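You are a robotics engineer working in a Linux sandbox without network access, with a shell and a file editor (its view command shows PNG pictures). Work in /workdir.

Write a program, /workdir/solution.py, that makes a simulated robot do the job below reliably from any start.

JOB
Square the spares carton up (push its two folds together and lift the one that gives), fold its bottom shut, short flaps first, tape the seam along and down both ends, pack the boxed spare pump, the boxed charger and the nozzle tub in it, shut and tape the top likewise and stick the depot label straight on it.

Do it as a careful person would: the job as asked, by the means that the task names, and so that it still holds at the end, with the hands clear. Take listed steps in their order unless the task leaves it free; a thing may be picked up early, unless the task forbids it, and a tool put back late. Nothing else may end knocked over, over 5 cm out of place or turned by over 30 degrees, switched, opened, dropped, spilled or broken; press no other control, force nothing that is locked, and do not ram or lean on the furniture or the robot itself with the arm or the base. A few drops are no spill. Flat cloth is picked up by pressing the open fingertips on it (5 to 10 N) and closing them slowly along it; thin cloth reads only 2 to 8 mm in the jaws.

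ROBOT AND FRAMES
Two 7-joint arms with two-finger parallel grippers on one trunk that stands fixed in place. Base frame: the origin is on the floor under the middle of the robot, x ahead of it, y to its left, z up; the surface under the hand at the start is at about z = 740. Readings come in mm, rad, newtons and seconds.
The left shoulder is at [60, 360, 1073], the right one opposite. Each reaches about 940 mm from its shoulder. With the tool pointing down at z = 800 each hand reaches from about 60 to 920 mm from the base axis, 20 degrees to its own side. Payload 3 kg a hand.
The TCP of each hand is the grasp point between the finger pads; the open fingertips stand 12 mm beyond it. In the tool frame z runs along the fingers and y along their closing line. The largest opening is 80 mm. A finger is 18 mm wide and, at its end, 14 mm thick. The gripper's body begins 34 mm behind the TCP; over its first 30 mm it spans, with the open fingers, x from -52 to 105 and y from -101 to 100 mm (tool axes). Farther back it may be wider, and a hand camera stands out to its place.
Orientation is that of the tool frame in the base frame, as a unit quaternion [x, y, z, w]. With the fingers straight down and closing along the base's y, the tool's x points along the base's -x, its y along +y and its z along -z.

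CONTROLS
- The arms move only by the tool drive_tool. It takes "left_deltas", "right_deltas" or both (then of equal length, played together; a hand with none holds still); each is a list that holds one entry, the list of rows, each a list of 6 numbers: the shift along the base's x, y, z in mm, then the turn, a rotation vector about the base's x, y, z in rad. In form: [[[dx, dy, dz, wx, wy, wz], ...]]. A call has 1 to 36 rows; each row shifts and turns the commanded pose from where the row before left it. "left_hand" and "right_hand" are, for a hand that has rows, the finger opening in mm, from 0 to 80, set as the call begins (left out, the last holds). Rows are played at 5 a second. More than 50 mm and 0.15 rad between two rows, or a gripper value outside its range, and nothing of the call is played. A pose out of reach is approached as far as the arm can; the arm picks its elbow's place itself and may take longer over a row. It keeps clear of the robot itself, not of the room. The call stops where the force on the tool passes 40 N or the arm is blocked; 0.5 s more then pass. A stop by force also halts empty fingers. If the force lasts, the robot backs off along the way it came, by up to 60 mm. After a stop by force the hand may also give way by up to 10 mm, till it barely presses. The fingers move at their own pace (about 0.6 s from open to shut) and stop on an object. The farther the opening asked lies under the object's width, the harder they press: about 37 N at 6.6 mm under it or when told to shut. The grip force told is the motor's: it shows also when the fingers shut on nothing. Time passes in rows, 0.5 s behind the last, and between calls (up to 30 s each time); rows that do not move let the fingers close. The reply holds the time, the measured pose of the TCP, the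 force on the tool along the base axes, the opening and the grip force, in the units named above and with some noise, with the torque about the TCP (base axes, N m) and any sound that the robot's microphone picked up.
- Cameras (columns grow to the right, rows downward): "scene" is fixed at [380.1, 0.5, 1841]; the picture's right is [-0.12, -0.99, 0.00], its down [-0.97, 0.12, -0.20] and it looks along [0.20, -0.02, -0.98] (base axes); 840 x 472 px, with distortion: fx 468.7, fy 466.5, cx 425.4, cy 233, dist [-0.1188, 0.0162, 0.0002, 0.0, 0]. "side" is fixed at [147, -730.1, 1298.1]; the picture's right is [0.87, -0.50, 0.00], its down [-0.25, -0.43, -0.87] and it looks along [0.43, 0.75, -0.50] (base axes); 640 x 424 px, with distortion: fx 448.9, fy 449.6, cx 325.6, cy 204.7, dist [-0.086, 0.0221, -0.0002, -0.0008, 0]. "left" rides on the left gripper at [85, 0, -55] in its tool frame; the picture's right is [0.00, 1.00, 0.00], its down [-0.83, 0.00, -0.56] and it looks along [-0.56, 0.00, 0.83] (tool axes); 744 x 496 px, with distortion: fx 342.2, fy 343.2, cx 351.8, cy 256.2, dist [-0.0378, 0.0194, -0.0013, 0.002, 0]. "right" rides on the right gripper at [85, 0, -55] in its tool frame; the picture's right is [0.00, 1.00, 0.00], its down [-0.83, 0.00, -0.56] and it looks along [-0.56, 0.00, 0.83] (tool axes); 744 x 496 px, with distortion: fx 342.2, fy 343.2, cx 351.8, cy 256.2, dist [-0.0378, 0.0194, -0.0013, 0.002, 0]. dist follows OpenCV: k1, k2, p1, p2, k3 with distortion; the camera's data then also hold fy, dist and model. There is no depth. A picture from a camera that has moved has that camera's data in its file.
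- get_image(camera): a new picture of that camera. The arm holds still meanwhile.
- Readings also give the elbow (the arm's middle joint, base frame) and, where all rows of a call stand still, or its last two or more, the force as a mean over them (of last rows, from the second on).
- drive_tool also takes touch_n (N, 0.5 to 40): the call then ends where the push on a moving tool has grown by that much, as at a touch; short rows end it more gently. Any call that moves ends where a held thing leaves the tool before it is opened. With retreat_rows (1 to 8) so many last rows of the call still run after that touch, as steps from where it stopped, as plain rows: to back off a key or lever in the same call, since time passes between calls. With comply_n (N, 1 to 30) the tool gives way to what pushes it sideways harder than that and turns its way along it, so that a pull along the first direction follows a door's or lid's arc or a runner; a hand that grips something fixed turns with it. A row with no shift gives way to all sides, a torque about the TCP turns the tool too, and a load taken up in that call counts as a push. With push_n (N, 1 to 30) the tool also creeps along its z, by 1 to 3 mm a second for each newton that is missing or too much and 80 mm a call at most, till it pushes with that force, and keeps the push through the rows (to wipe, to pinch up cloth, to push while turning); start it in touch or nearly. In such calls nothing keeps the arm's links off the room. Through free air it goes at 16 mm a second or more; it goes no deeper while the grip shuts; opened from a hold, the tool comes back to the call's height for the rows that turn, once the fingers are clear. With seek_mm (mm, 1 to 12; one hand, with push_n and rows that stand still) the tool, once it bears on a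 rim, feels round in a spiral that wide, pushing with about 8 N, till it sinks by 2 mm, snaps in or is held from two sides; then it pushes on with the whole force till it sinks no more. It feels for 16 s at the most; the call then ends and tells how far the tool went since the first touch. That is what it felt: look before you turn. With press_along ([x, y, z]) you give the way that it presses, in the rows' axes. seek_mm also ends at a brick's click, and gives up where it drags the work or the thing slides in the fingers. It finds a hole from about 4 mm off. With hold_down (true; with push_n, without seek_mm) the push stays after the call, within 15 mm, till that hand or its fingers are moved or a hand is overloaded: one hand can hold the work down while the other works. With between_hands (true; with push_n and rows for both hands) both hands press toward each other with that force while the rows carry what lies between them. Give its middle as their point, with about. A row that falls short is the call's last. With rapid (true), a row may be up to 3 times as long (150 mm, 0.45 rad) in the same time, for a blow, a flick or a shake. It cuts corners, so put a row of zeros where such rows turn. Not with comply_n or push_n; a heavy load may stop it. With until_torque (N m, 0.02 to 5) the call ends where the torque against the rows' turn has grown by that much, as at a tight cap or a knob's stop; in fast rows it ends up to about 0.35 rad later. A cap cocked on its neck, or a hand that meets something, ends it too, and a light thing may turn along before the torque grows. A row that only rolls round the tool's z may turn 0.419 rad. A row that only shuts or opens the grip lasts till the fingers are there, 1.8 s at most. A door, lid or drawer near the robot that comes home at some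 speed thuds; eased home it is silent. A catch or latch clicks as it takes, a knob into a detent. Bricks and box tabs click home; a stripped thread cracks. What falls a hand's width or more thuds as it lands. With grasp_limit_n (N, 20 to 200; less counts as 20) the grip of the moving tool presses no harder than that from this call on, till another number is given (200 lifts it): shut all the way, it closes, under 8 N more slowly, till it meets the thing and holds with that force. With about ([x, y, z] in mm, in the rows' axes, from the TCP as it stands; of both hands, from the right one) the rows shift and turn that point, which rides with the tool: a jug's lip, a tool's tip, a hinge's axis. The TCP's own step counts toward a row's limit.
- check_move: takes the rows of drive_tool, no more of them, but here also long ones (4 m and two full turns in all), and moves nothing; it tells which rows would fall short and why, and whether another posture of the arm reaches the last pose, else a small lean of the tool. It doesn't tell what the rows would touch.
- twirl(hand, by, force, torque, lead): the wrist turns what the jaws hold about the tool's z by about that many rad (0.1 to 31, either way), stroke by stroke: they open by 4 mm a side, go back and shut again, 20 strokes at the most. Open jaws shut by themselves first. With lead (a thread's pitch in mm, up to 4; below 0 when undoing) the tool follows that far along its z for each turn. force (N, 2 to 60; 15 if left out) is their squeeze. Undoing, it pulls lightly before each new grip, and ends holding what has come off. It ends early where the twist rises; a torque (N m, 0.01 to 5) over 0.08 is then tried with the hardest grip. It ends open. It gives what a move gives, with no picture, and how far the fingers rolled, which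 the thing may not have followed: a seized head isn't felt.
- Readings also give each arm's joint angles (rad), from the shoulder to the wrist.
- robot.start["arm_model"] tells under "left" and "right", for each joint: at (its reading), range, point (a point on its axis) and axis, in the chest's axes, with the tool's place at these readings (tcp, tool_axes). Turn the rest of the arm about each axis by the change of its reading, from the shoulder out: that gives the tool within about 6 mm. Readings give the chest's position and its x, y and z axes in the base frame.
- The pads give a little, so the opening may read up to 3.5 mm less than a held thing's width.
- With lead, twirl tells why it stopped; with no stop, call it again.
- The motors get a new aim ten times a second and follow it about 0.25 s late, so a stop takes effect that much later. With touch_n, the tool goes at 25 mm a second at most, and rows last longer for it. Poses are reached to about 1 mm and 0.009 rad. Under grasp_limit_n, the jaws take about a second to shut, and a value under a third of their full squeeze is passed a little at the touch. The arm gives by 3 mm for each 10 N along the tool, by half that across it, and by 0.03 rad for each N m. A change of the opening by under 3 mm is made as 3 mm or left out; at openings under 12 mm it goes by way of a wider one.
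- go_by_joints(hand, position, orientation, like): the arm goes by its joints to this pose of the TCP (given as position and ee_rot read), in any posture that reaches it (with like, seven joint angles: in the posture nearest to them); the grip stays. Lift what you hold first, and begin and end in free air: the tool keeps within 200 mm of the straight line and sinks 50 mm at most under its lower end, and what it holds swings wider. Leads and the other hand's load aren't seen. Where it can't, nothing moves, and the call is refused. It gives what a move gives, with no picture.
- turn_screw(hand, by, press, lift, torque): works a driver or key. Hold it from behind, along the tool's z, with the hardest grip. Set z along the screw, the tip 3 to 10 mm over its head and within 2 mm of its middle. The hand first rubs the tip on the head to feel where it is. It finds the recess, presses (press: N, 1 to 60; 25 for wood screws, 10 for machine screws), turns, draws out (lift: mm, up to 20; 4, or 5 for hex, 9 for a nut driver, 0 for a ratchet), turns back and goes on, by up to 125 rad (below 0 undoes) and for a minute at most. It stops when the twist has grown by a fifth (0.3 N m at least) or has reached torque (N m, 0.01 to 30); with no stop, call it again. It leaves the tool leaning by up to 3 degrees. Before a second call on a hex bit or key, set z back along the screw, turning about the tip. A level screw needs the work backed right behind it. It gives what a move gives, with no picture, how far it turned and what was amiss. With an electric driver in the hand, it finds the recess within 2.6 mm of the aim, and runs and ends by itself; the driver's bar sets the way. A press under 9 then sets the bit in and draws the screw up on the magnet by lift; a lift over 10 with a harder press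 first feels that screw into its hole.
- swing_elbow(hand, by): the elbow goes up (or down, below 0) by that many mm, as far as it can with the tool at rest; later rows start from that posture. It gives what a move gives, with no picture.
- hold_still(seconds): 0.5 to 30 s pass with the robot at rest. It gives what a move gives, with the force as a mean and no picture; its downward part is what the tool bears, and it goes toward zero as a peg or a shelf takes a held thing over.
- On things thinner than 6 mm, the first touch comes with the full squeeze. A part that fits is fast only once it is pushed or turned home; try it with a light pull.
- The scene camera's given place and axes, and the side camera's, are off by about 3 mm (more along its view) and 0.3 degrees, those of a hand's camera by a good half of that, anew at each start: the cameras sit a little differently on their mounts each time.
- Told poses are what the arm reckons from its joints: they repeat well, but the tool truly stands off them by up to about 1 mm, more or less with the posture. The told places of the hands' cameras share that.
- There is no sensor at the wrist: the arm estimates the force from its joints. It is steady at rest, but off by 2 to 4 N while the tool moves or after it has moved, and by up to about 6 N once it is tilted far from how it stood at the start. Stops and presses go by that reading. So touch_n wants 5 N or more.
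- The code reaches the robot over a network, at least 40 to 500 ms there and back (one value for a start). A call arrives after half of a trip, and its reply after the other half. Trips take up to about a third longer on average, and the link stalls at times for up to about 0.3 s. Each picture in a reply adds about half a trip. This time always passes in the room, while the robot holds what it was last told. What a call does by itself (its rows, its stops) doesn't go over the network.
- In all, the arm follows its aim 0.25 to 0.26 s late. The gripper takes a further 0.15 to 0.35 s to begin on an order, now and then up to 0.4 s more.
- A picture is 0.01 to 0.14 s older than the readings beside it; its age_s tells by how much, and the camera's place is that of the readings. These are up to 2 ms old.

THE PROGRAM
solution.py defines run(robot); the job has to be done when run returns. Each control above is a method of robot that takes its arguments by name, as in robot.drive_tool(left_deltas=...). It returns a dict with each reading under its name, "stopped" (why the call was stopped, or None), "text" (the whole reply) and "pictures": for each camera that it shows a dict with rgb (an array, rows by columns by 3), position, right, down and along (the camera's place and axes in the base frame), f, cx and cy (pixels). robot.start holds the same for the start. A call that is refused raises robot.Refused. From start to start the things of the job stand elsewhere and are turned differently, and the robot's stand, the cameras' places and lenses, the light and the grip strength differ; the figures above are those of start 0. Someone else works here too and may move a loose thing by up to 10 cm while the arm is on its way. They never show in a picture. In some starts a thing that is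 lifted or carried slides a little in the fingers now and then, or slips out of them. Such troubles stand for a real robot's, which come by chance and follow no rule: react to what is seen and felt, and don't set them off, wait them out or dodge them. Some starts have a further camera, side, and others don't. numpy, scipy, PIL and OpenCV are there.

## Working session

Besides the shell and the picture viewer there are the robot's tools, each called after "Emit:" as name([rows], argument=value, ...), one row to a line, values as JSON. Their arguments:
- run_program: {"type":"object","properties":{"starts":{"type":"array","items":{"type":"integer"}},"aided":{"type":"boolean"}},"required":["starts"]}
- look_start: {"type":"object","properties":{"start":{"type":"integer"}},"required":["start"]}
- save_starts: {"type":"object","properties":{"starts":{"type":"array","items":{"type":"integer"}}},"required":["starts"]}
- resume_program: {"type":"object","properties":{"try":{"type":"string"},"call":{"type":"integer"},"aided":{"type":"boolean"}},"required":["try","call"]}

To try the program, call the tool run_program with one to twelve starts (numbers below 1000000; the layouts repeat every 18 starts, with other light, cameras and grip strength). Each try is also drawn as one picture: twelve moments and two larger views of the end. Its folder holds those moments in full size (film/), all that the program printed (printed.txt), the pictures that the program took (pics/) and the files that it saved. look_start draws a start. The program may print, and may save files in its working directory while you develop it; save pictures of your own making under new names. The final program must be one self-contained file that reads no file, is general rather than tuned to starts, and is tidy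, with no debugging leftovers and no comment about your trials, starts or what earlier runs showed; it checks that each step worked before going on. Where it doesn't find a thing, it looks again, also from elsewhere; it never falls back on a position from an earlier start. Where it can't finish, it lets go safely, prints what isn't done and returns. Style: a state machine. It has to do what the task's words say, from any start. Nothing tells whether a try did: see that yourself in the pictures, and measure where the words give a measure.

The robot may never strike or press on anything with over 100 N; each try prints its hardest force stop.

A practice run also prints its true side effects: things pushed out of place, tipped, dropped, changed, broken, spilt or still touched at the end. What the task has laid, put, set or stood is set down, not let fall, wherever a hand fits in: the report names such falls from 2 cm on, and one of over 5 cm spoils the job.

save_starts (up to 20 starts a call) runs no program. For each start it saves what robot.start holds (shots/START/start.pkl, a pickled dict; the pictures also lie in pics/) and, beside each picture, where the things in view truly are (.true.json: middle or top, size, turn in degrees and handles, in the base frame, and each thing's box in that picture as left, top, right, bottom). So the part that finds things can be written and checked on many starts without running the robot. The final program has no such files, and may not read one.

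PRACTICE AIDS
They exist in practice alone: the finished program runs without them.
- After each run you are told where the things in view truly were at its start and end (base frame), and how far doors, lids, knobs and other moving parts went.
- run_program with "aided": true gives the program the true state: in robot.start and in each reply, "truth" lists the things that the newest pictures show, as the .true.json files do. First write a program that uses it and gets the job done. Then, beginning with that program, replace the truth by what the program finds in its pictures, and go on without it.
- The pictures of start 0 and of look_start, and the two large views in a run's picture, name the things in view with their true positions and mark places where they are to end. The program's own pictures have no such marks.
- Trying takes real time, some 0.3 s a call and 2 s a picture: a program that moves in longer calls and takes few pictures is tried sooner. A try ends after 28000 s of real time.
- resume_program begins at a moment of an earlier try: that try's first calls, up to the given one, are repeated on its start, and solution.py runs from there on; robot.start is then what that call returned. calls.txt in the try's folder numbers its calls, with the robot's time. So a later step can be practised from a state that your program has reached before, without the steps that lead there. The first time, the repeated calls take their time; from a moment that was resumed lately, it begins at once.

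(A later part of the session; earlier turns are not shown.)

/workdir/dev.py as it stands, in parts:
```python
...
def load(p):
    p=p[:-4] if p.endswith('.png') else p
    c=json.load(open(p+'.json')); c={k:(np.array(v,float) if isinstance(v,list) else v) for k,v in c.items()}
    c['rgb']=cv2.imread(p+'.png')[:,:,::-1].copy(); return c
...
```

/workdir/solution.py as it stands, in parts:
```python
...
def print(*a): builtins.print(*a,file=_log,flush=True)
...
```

View /workdir/tmp/a.png

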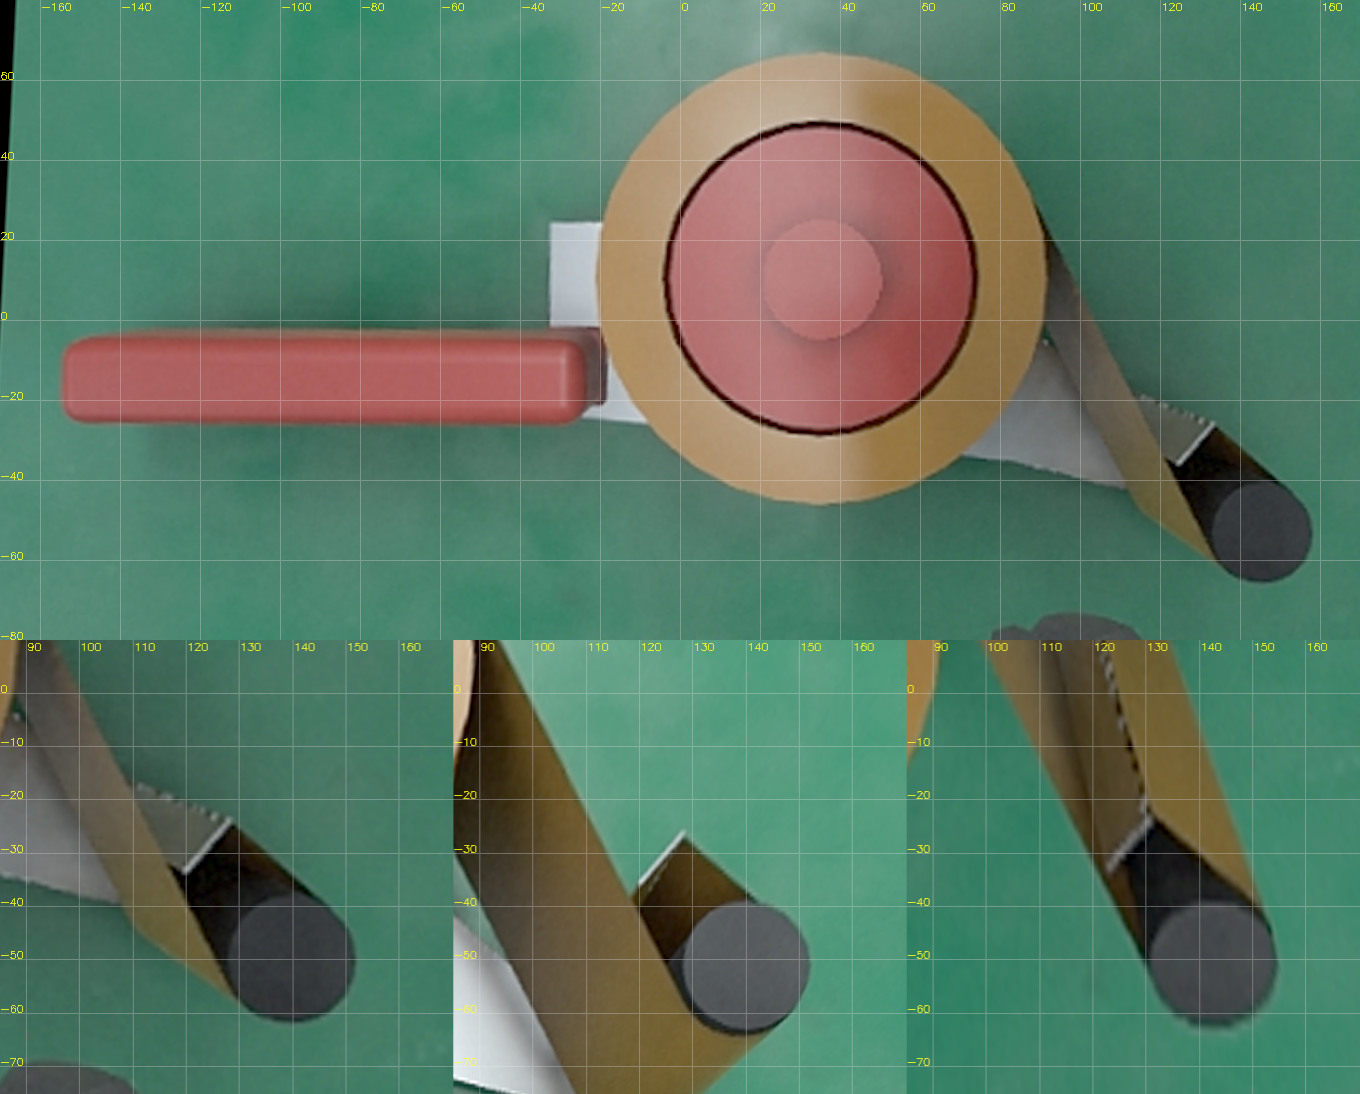

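```bash
cd /workdir && ls && cat src/x_base.py && cat dev.py && cat mont.py && cat runs/013_start16/solution.py | sed -n '/^def run/,$p'
```

```text
dev.py
mont.py
pics
runs
shots
solution.py
src
start0
tmp
import numpy as np, cv2, json, time
from scipy.spatial.transform import Rotation as Rot, Slerp
np.set_printoptions(precision=1, suppress=True, linewidth=200)
def V(*a): return np.array(a, float)
def unit(v): v=np.asarray(v,float); return v/np.linalg.norm(v)
def frame(z, y):
    z=unit(z); y=np.asarray(y,float); y=unit(y-z*(y@z)); return np.column_stack([np.cross(y,z),y,z])
def framex(z, x):
    z=unit(z); x=np.asarray(x,float); x=unit(x-z*(x@z)); return np.column_stack([x,np.cross(z,x),z])
DOWN=frame([0,0,-1],[0,1,0]); UP=V(0,0,1)
def rz(d): return Rot.from_euler('z',d,degrees=True).as_matrix()
def ry(d): return Rot.from_euler('y',d,degrees=True).as_matrix()
def rx(d): return Rot.from_euler('x',d,degrees=True).as_matrix()
def rot(a,d): return Rot.from_rotvec(unit(a)*np.radians(d)).as_matrix()
def cs(d): return np.cos(np.radians(d))
def sn(d): return np.sin(np.radians(d))
H=('left','right')
class X:
    def __init__(s, robot):
        s.r=robot; s.last=robot.start; s.T={}; s.n=0
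        if 'left_position' not in s.last: s.last=robot.hold_still(seconds=0.5); s.n+=1
        s.cmd={h:(s.pos(h),s.rot(h)) for h in H}
        s.upd(robot.start)
    def upd(s,r):
        s.fresh=set()
        for t in r.get('truth',[]): s.T[t['name']]=t; s.fresh.add(t['name'])
    def pos(s,h): return np.array(s.last[h+'_position'],float)
    def rot(s,h): return Rot.from_quat(s.last[h+'_ee_rot']).as_matrix()
    def force(s,h): return np.array(s.last[h+'_contact_force'],float)
    def go(s,step=40,ang=0.12,**kw):
        tg={h:kw.pop(h) for h in H if h in kw}
        tg={h:(v if isinstance(v,list) else [v]) for h,v in tg.items()}
        m=max(len(v) for v in tg.values())
        cur={h:s.cmd[h] for h in tg}; rows={h:[] for h in tg}; poses={h:[] for h in tg}
        for k in range(m):
            d={}
            for h,v in tg.items():
                p,R=v[min(k,len(v)-1)]
                p=cur[h][0] if p is None else np.asarray(p,float); R=cur[h][1] if R is None else R
                d[h]=(p-cur[h][0],Rot.from_matrix(R@cur[h][1].T).as_rotvec())
            n=max(1,*[int(np.ceil(max(np.linalg.norm(a)/step,np.linalg.norm(b)/ang)-1e-6)) for a,b in d.values()])
            for h,(a,b) in d.items():
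                for i in range(n):
                    rows[h].append([float(v) for v in (*(a/n),*(b/n))])
                    cur[h]=(cur[h][0]+a/n,Rot.from_rotvec(b/n).as_matrix()@cur[h][1]); poses[h].append(cur[h])
        N=len(next(iter(rows.values())))
        for i in range(0,N,36):
            s.last=s.r.drive_tool(**{h+'_deltas':[rows[h][i:i+36]] for h in tg},**kw); s.n+=1
            for h in tg: s.cmd[h]=poses[h][min(i+35,N-1)]
            if s.last['stopped']:
                print('  STOP',s.n,s.last['stopped'][:150])
                for h in tg: s.cmd[h]=(s.pos(h),s.rot(h))
                s.upd(s.last); return False
            if 'push_n' in kw or 'comply_n' in kw:
                for h in tg: s.cmd[h]=(s.pos(h),s.rot(h))
        for h in tg:
            e=np.linalg.norm(s.pos(h)-s.cmd[h][0]); a=Rot.from_matrix(s.rot(h)@s.cmd[h][1].T).magnitude()
            if (e>3 or a>0.03) and np.linalg.norm(s.force(h))<4:
                print('  OFF',s.n,h,round(e,1),round(a,2),s.last[h+'_joint angles']); s.cmd[h]=(s.pos(h),s.rot(h))
        s.upd(s.last)
        return True
    def by(s,**kw):
        for h in H:
            if h in kw: kw[h]=(s.cmd[h][0]+np.asarray(kw[h],float),None)
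        return s.go(**kw)
    def grip(s,h,w,**kw):
        return s.go(**{h:(None,None),h+'_hand':w},**kw)
    def pic(s,*cams):
        out=set()
        for c in cams:
            try: r=s.r.get_image(camera=c)
            except s.r.Refused: continue
            s.n+=1; s.upd(r); out|=s.fresh
        s.fresh=out
    def st(s,t):
        print(f'[{s.n}]',t,'L',s.pos('left'),s.force('left'),s.last['left_gripper_width'],'R',s.pos('right'),s.force('right'),s.last['right_gripper_width'])
    def ang(s):
        print('     ',' '.join(''.join(w[0] for w in n.split()[2:])+'=%d'%t['now'] for n,t in sorted(s.T.items()) if 'now' in t and n in s.fresh),
          *[(V(*s.T[n].get('centre',s.T[n].get('top'))).astype(int).tolist(),s.T[n]['yaw'],s.T[n].get('tilt')) for n in ('spares carton','spares carton inside') if n in s.fresh][:1])
    def look(s,h,target,d,R):
        cam=R@V(85,0,-55); al=R@V(-0.56,0,0.83)
        s.go(**{h:(np.asarray(target,float)-al*d-cam,R)})
        s.pic(h)
    def fr(s):
        c=s.T['spares carton']; O=V(*c['centre'][:2],740)
        u=V(cs(c['yaw']),sn(c['yaw']),0); w=np.cross(UP,u)
        return u,w,lambda a,b,z:O+u*a+w*b+UP*z
def at(p,R,tip): return (p-R@np.asarray(tip,float),R)
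import builtins
_log=open('log.txt','w')
def print(*a): builtins.print(*a,file=_log,flush=True)
import json,cv2,numpy as np
def load(p):
    p=p[:-4] if p.endswith('.png') else p
    c=json.load(open(p+'.json')); c={k:(np.array(v,float) if isinstance(v,list) else v) for k,v in c.items()}
    c['rgb']=cv2.imread(p+'.png')[:,:,::-1].copy(); return c
def proj(c,P):
    d=np.asarray(P,float)-c['position']; z=d@c['along']; x=d@c['right']/z; y=d@c['down']/z
    k1,k2,p1,p2,k3=c['dist']; r=x*x+y*y; g=1+r*(k1+r*(k2+r*k3))
    return np.stack([c['f']*(x*g+2*p1*x*y+p2*(r+2*x*x))+c['cx'],c['fy']*(y*g+p1*(r+2*y*y)+2*p2*x*y)+c['cy']],-1)
def ortho(c,O,a,b,ra,rb,s,grid=0):
    A,B=np.meshgrid(np.arange(ra[0],ra[1],1/s),np.arange(rb[1],rb[0],-1/s))
    uv=proj(c,np.asarray(O,float)+A[...,None]*np.asarray(a,float)+B[...,None]*np.asarray(b,float)).astype(np.float32)
    im=cv2.remap(c['rgb'][:,:,::-1].copy(),uv[...,0],uv[...,1],cv2.INTER_CUBIC)
    if grid:
        ov=im.copy()
        for g in range(int(np.ceil(ra[0]/grid))*grid,ra[1],grid):
            x=int((g-ra[0])*s); cv2.line(ov,(x,0),(x,im.shape[0]),(255,255,255),1); cv2.putText(im,str(g),(x+1,10),0,0.35,(0,255,255))
        for g in range(int(np.ceil(rb[0]/grid))*grid,rb[1],grid):
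            y=int((rb[1]-g)*s); cv2.line(ov,(0,y),(im.shape[1],y),(255,255,255),1); cv2.putText(im,str(g),(0,y-1),0,0.35,(0,255,255))
        im=cv2.addWeighted(im,0.8,ov,0.2,0)
    return im
#!/usr/bin/env python3
import sys,cv2,numpy as np,os
# mont.py out cols scale files...
out,cols,sc=sys.argv[1],int(sys.argv[2]),float(sys.argv[3])
ims=[]
for f in sys.argv[4:]:
    crop=None
    if '@' in f: f,c=f.split('@'); crop=[int(v) for v in c.split(',')]
    im=cv2.imread(f)
    if crop: im=im[crop[1]:crop[3],crop[0]:crop[2]]
    im=cv2.resize(im,None,fx=sc,fy=sc,interpolation=cv2.INTER_AREA if sc<1 else cv2.INTER_CUBIC)
    cv2.putText(im,os.path.basename(f)[:-4],(4,14),0,0.5,(0,255,255),1)
    ims.append(im)
H=max(i.shape[0] for i in ims);W=max(i.shape[1] for i in ims)
rows=(len(ims)+cols-1)//cols
M=np.zeros((rows*H,cols*W,3),np.uint8)
for k,i in enumerate(ims): M[k//cols*H:k//cols*H+i.shape[0],k%cols*W:k%cols*W+i.shape[1]]=i
cv2.imwrite(out,M)
def run(robot):
    x=X(robot)
    u,w,P=x.fr()
    RL=framex(-UP,-u); lr=-12; RR=framex(-UP*cs(lr)-u*sn(lr),u); t=V(-9,0,12); F=27
    x.go(right=(P(310,0,200),RR),left=(P(-140,0,200),RL),left_hand=40,right_hand=40,ang=0.08)
    x.go(left=[at(P(-128,0,20),RL,t)],right=[at(P(298,0,20),RR,t)],step=30)
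    x.go(left=[at(P(-128,0,2),RL,t),at(P(-121+F*0.45,0,2),RL,t)],right=[at(P(298,0,3),RR,t),at(P(292-F*0.45,0,3),RR,t),at(P(292-F*0.45,0,13),RR,t)],step=4)
    x.st('push'); x.pic('side'); x.ang()
    def stop(t): return P(min(-129,-120-3.5/sn(t)+52*cs(t)/sn(t)-52),0,14)
    def arc0(a): return at(P(120+170*cs(a)+3*sn(a)-4,0,170*sn(a)-3),RR,t)
    x.go(right=[arc0(a) for a in (15,25,35,45,55,62)],left=[(stop(a),None) for a in (15,25,35,45,55,62)],step=10); x.st(62); x.ang()
    x.go(right=[arc0(a) for a in (55,45,35,25,12)],left=[(stop(a),None) for a in (55,45,35,25,12)],step=15); x.st(12); x.ang()
    x.by(right=u*15); x.ang()
    u,w,P=x.fr()
    def RR(l): return framex(-UP*cs(l)-u*sn(l),-w)
    tip=V(0,-40,12)
    def arc(t,dz=0,l=15,du=0):
        return at(P(120+170*cs(t)+2-20*sn(l)+du,0,7+170*sn(t)-80*sn(l)+dz),RR(l),tip)
    x.by(right=UP*60)
    x.go(right=arc(12,60,du=15),right_hand=80,ang=0.08)
    x.go(right=[arc(12,6,du=15),arc(12,6,du=-6)],step=10); x.st('regrip'); x.ang()
    x.go(right=[arc(a,6,du=-4) for a in (20,30,40,50,60)],left=[(stop(a),None) for a in (20,30,40,50,60)],step=10); x.st(60); x.ang()
    for t in (70,80,90):
        x.go(right=arc(t,3 if t<75 else 0),left=(stop(t),None),step=8); x.st(t); x.ang()
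    for k in range(8):
        if x.force('right')[2]>8: break
        x.by(right=-UP*2); x.st('press'); x.ang()
    x.go(left=[(P(-190,0,60),None),(P(-220,0,120),None),(P(-330,0,250),None)]); x.st('free'); x.pic('side','scene'); x.ang()
    for n,t in x.T.items():
        if 'carton' in n and n in x.fresh and 'pivot' in t: print(n,t['centre'],t['pivot'])
```

View /workdir/start0/pics/000_scene.png

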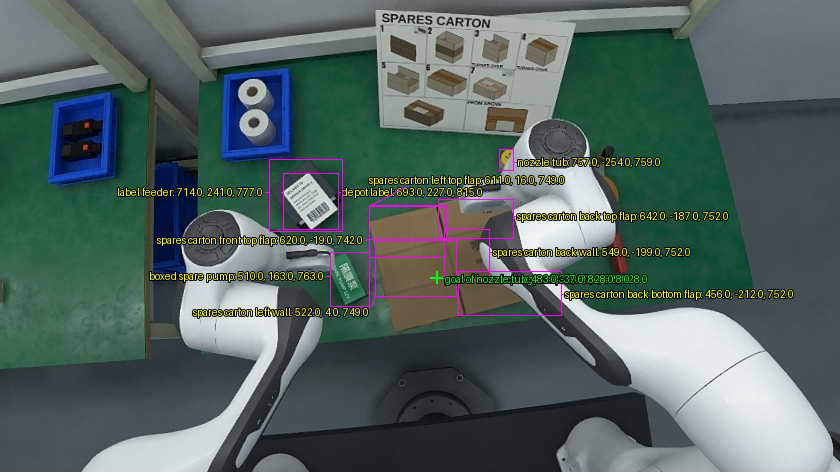

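View /workdir/start0/pics/000_side.png

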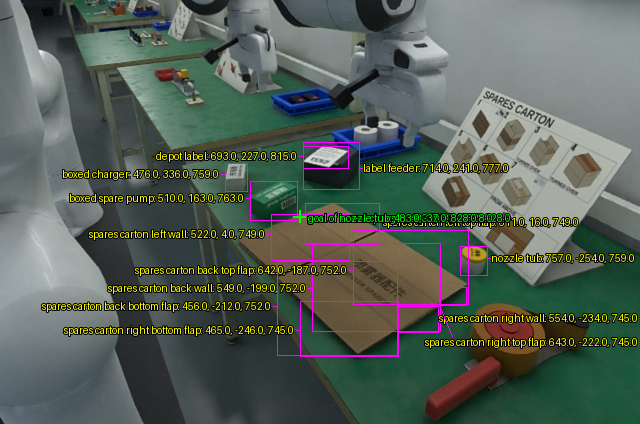

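```bash
cd /workdir && ls runs tmp && ls runs/014_start16/pics | tail -20 && sed -n '/^def run/,$p' runs/014_start16/solution.py && cat runs/014_start16/log.txt | tail -20; python3 -c "
import json
for t in json.load(open('shots/16/pics/000_side.true.json')) if isinstance(json.load(open('shots/16/pics/000_side.true.json')),list) else json.load(open('shots/16/pics/000_side.true.json'))['things']:
    if 'flap' not in t['name']: print(t)
"
```

```text
runs:
002_start0
003_start0
004_start16
005_start16
006_start16
007_start16
008_start16
009_start16
010_start7
011_start7
012_start7
013_start16
014_start16

tmp:
a.png
b.png
c.png
m0.png
m1.png
030_side.json
030_side.png
034_side.json
034_side.png
052_side.json
052_side.png
069_side.json
069_side.png
def run(robot):
    x=X(robot); x.pic('side')
    u,w,P=x.fr()
    def th():
        return [t['now'] if 'back' not in n else 180-t['now'] for n,t in x.T.items() if 'wall' in n and n in x.fresh][0]
    def stop(t): return P(min(-129,-120-3.5/sn(t)+52*cs(t)/sn(t)-52),0,16)
    def RR(l): return framex(-UP*cs(l)-u*sn(l),-w)
    tip=V(0,-40,12)
    def arc(t,dz=0,l=15,du=0):
        return at(P(120+170*cs(t)+2-20*sn(l)+du,0,7+170*sn(t)-80*sn(l)+dz),RR(l),tip)
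    def relax(a0):
        nonlocal u,w,P
        x.go(right=[arc(a,-4) for a in range(a0,79,-5)]+[arc(a,5) for a in range(75,55,-5)],step=15); x.ang()
        x.by(right=u*70+UP*30,step=15); x.ang()
        x.pic('side'); print('rest',th()); r=robot.hold_still(seconds=15); x.upd(r); print('rest',th())
    def square():
        nonlocal u,w,P
        u,w,P=x.fr(); a=th()
        x.go(left=(stop(a)-u*8+UP*150,None),right=arc(a,60,du=15))
        x.go(left=(stop(a)-u*8,None),right=arc(a,6,du=15),step=20)
        O=V(610,-107,740); P=lambda a,b,z:O+u*a+w*b+UP*z
        A=np.linspace(a,90,8)
        x.go(right=[arc(t,4,du=-2) for t in A],left=[(stop(t),None) for t in A],step=10)
        x.go(right=arc(90,-7,du=-2),step=5); x.st('sq'); x.ang()
        x.go(left=[(P(-190,0,60),None),(P(-220,0,120),None),(P(-380,0,300),None)]); x.ang()
        u,w,P=x.fr()
    x.cmd['right']=arc(90,-10)
    relax(90)
    square()
    for k in range(3):
        r=robot.hold_still(seconds=30); print(r['right_contact_force'])
    relax(90)
    square()
    for a in (100,110,120,130,140):
        x.go(right=[arc(a-5,-6),arc(a,-6)],step=10); x.st(a); x.ang()
    relax(140)
rest 36.599999999999994
rest 36.599999999999994
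[16] sq L [590.2  70.  756.3] [-0.2  4.4  0.7] 40.0 R [ 619.  -186.8  917.4] [-2.  -4.8 10.5] 80.0
      bbf=0 btf=0 bw=87 fbf=0 lbf=0 ltf=0 lw=92 rbf=0 rtf=0 rw=92 ([611, -106, 742], -84.0, 0)
      bbf=0 btf=0 bw=87 fbf=0 ftf=0 lbf=0 lw=93 rbf=0 rtf=0 rw=93 ([611, -106, 742], -84.0, 0)
[18] 100 L [ 569.3  270.3 1039.6] [-0.8 -0.4 -0.8] 40.0 R [ 616.2 -156.3  912.4] [-2.6 -0.9  4.6] 80.0
      bbf=0 btf=0 bw=76 fbf=0 ftf=0 lbf=0 lw=104 rbf=0 rtf=0 rw=104 ([611, -106, 742], -84.0, 0)
[19] 110 L [ 569.4  270.3 1039.5] [-0.9 -0.4 -0.9] 40.0 R [ 613.1 -129.3  902. ] [-1.6 -1.6 -1.1] 80.0
      bbf=0 btf=0 bw=65 fbf=0 ftf=0 lbf=0 lw=114 rbf=0 rtf=0 rw=114 ([611, -105, 742], -84.0, 0)
[20] 120 L [ 569.4  270.1 1039.6] [-0.8 -0.8 -0.9] 40.0 R [ 610.  -102.7  889.8] [-1.4  0.9 -1.5] 80.0
      bbf=0 btf=0 bw=56 fbf=0 ftf=0 lbf=0 lw=124 rbf=0 rtf=0 rw=124 ([610, -99, 742], -84.0, 0)
[21] 130 L [ 569.3  270.3 1039.6] [-1.1 -0.6 -0.7] 40.0 R [607.2 -79.  872.8] [-1.5 -2.9  1.3] 80.0
      bbf=0 btf=-2 bw=45 fbf=0 ftf=0 ltf=5 lw=134 rbf=0 rtf=0 rw=134 ([610, -97, 742], -84.0, 0)
  STOP 22 stopped in row 4 (right hand): the force on the tool passed its limit at 46 N (the readings are from after the stop); the commanded pose is now the me
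[22] 140 L [ 569.4  270.3 1039.6] [-0.6 -0.8 -1.2] 40.0 R [610.8 -68.4 872.2] [-3.2 -1.5  3.6] 80.0
      bbf=0 btf=-3 bw=45 fbf=1 ftf=0 ltf=7 lw=135 rbf=0 rtf=0 rw=135 ([611, -89, 742], -86.0, 1)
      bbf=0 btf=-1 bw=115 fbf=1 ftf=1 lw=64 rbf=0 rtf=0 rw=64 ([611, -90, 742], -87.0, 0)
      bbf=0 btf=-1 bw=116 fbf=1 ftf=1 lw=64 rbf=0 rtf=0 rw=64 ([611, -90, 742], -87.0, 0)
rest 64.0
rest 64.0
{'name': 'spares carton', 'centre': [610.0, -107.0, 742.0], 'size': [240.0, 101.0, 4.0], 'yaw': -84.0, 'tilt': 0, 'foot_top_z': [740.0, 743.0]}
{'name': 'boxed spare pump', 'centre': [620.0, 175.0, 763.0], 'size': [110.0, 52.0, 46.0], 'yaw': -1.0, 'tilt': 0, 'foot_top_z': [740.0, 786.0], 'box': [280, 174, 326, 199]}
{'name': 'spares carton inside', 'top': [566.0, -111.0, 828.0], 'size': [228.0, 158.0], 'yaw': -84.0}
{'name': 'boxed charger', 'centre': [563.0, 286.0, 759.0], 'size': [92.0, 48.0, 38.0], 'yaw': -125.0, 'tilt': 0, 'foot_top_z': [740.0, 778.0], 'box': [263, 160, 297, 187]}
{'name': 'nozzle tub', 'centre': [803.0, -146.0, 759.0], 'size': [49.0, 49.0, 38.0], 'yaw': 87.0, 'tilt': 0, 'foot_top_z': [740.0, 778.0], 'box': [393, 236, 420, 265]}
{'name': 'depot label', 'centre': [767.0, 147.0, 815.0], 'size': [76.0, 114.0, 0.0], 'yaw': -79.0, 'tilt': 0, 'foot_top_z': [814.0, 816.0], 'box': [337, 161, 392, 177]}
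{'name': 'spares carton left wall', 'centre': [606.0, -72.0, 749.0], 'moves': 'turns', 'axis': [-1.0, -0.1, 0.0], 'pivot': [615.0, -156.0, 750.0], 'now': 2.0, 'shut_open': [90.0, 0.0], 'box': [273, 221, 332, 262]}
{'name': 'spares carton back wall', 'centre': [627.0, -276.0, 752.0], 'moves': 'turns', 'axis': [-1.0, -0.1, 0.0], 'pivot': [639.0, -395.0, 750.0], 'now': 178.0, 'shut_open': [90.0, 0.0], 'box': [278, 257, 368, 356]}
{'name': 'spares carton right wall', 'centre': [630.0, -311.0, 745.0], 'moves': 'turns', 'axis': [-1.0, -0.1, 0.0], 'pivot': [622.0, -226.0, 743.0], 'now': 2.0, 'shut_open': [90.0, 0.0], 'box': [297, 347, 365, 357]}
{'name': 'label feeder', 'centre': [793.0, 152.0, 777.0], 'size': [120.0, 118.0, 75.0], 'yaw': -79.0, 'tilt': 0, 'foot_top_z': [740.0, 815.0], 'box': [345, 159, 407, 208]}
```

View /workdir/tmp/c.png

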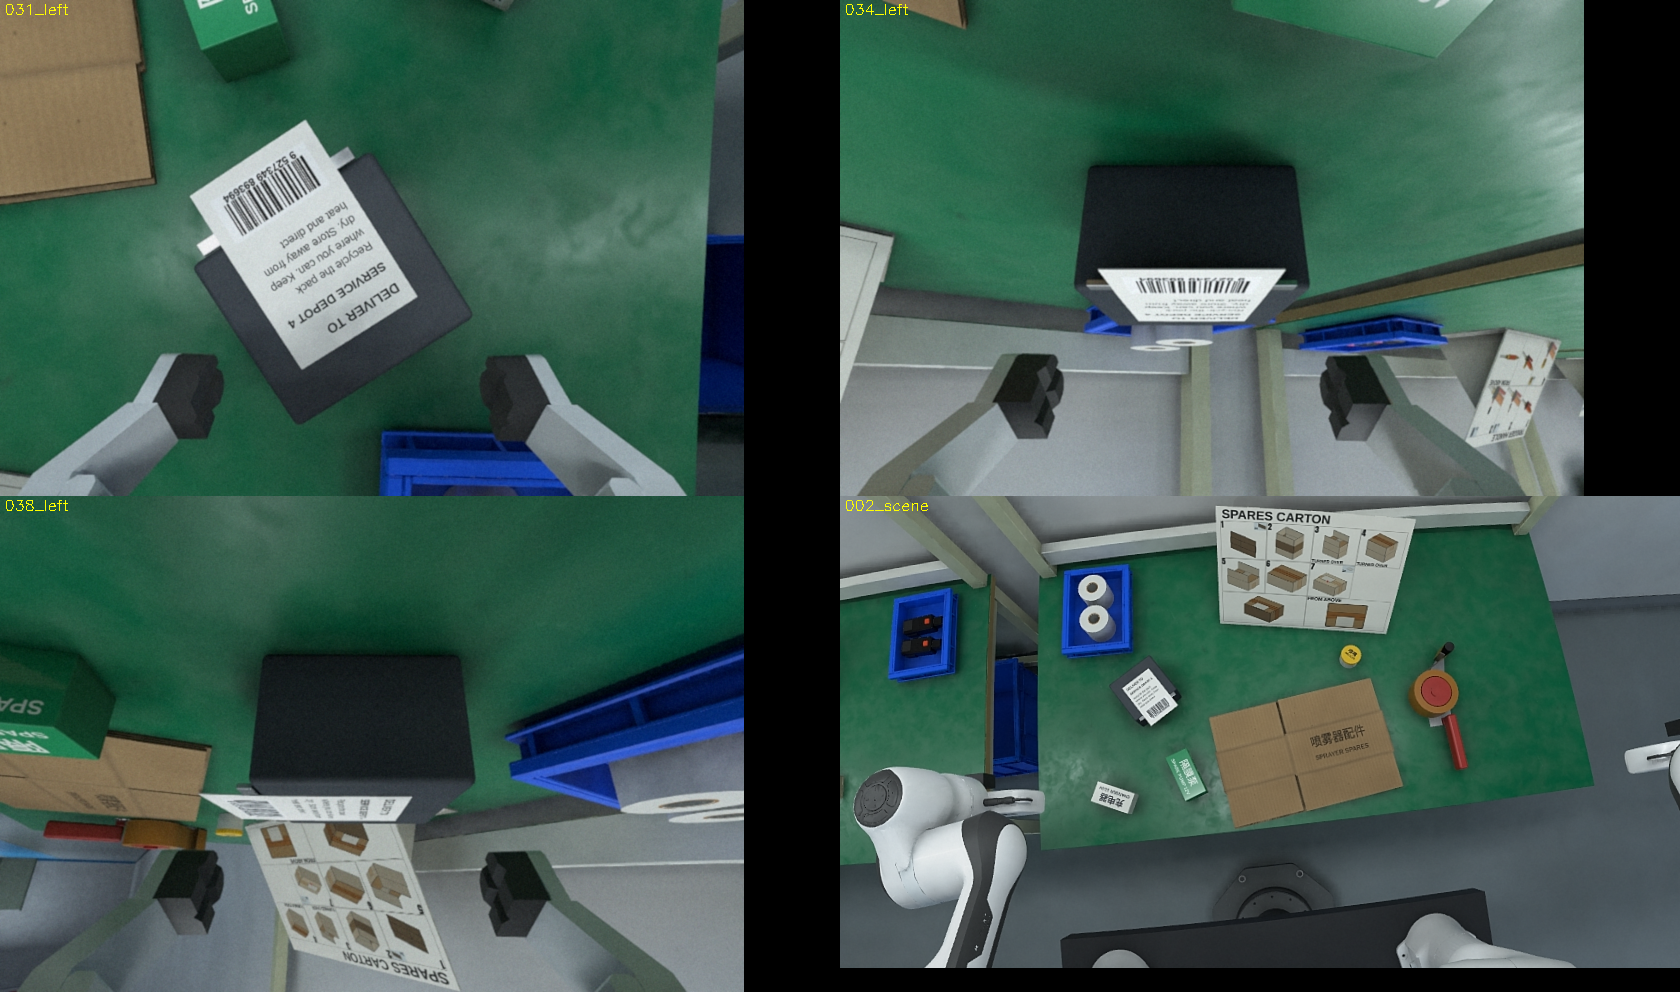

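```bash
cd /workdir && ls -la tmp; for d in runs/*; do echo $d $(ls $d/pics | grep right.png | tr '\n' ' '); done
```

```text
total 12664
drwxr-xr-x 2 agent agent    4096 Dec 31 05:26 .
drwxr-xr-x 8 agent agent    4096 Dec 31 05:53 ..
-rw-r--r-- 1 agent agent 1388257 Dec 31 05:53 a.png
-rw-r--r-- 1 agent agent 2545578 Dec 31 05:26 b.png
-rw-r--r-- 1 agent agent 2100178 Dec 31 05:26 c.png
-rw-r--r-- 1 agent agent 3514698 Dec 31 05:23 m0.png
-rw-r--r-- 1 agent agent 3400181 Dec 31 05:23 m1.png
runs/002_start0 000_right.png
runs/003_start0 000_right.png 004_right.png 006_right.png 009_right.png 012_right.png 014_right.png 018_right.png 020_right.png 023_right.png 025_right.png 027_right.png
runs/004_start16 000_right.png 004_right.png 006_right.png 009_right.png 011_right.png 015_right.png
runs/005_start16 000_right.png
runs/006_start16 000_right.png
runs/007_start16
runs/008_start16 000_right.png
runs/009_start16 000_right.png
runs/010_start7 000_right.png
runs/011_start7 000_right.png 003_right.png 006_right.png 009_right.png
runs/012_start7 000_right.png 097_right.png 099_right.png 105_right.png 107_right.png
runs/013_start16 000_right.png
runs/014_start16
```

```bash
cd /workdir && python3 mont.py tmp/b.png 2 1 runs/012_start7/pics/{097,099,105,107}_right.png
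```

```text
(no output)
```

View /workdir/tmp/b.png

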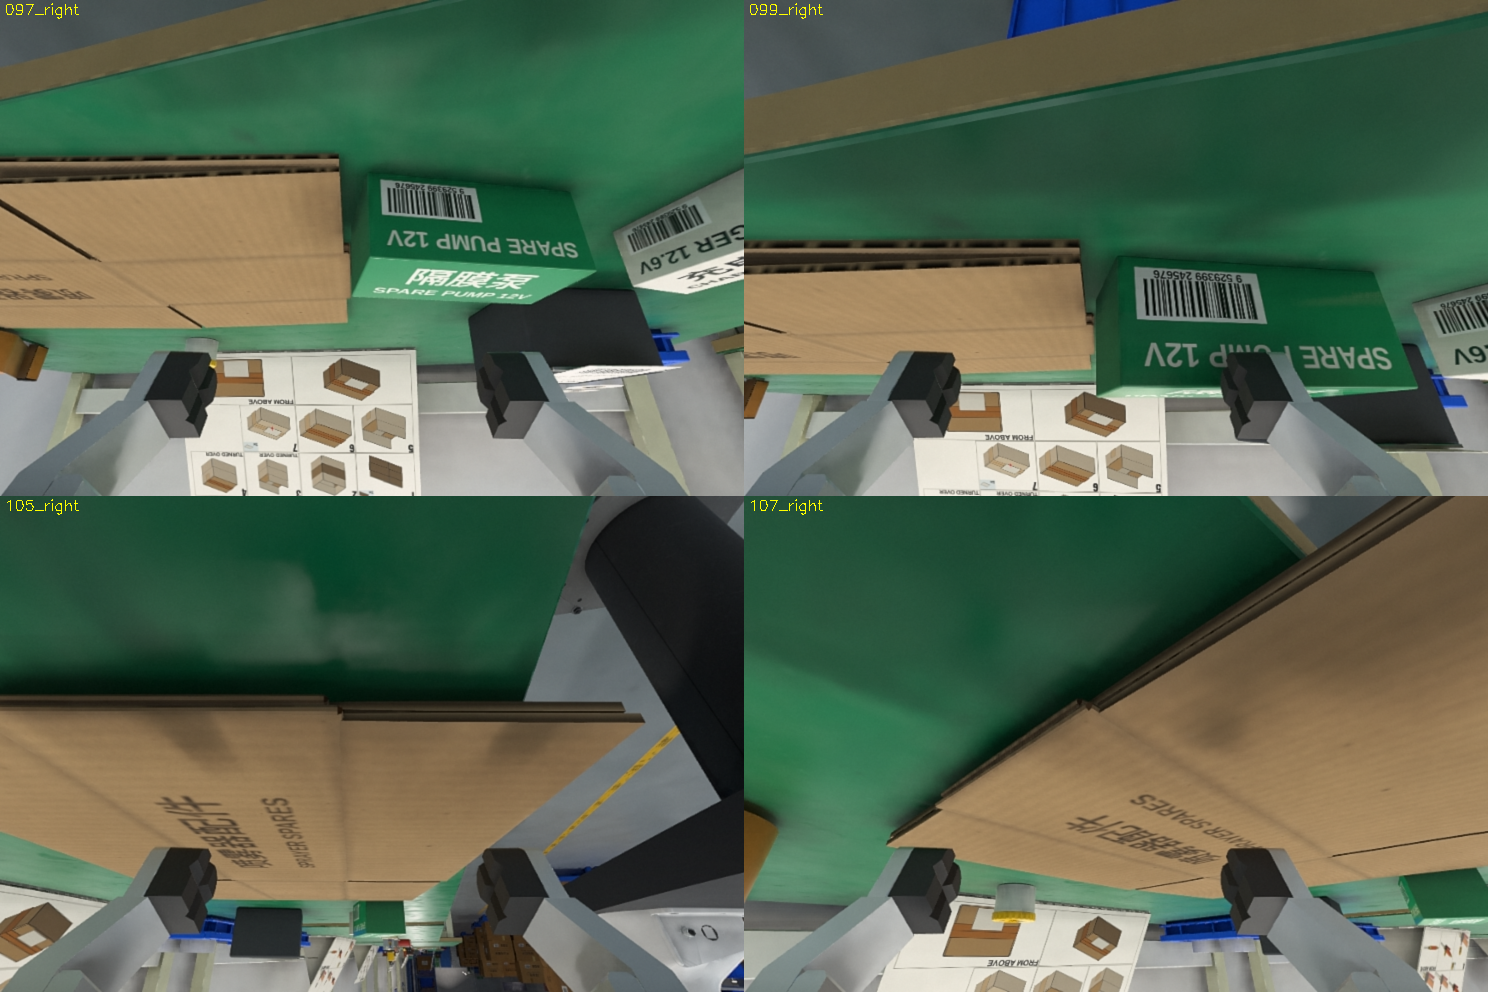

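```bash
cd /workdir && python3 mont.py tmp/b.png 2 1 runs/004_start16/pics/{004,006,009,011}_right.png
```

```text
(no output)
```

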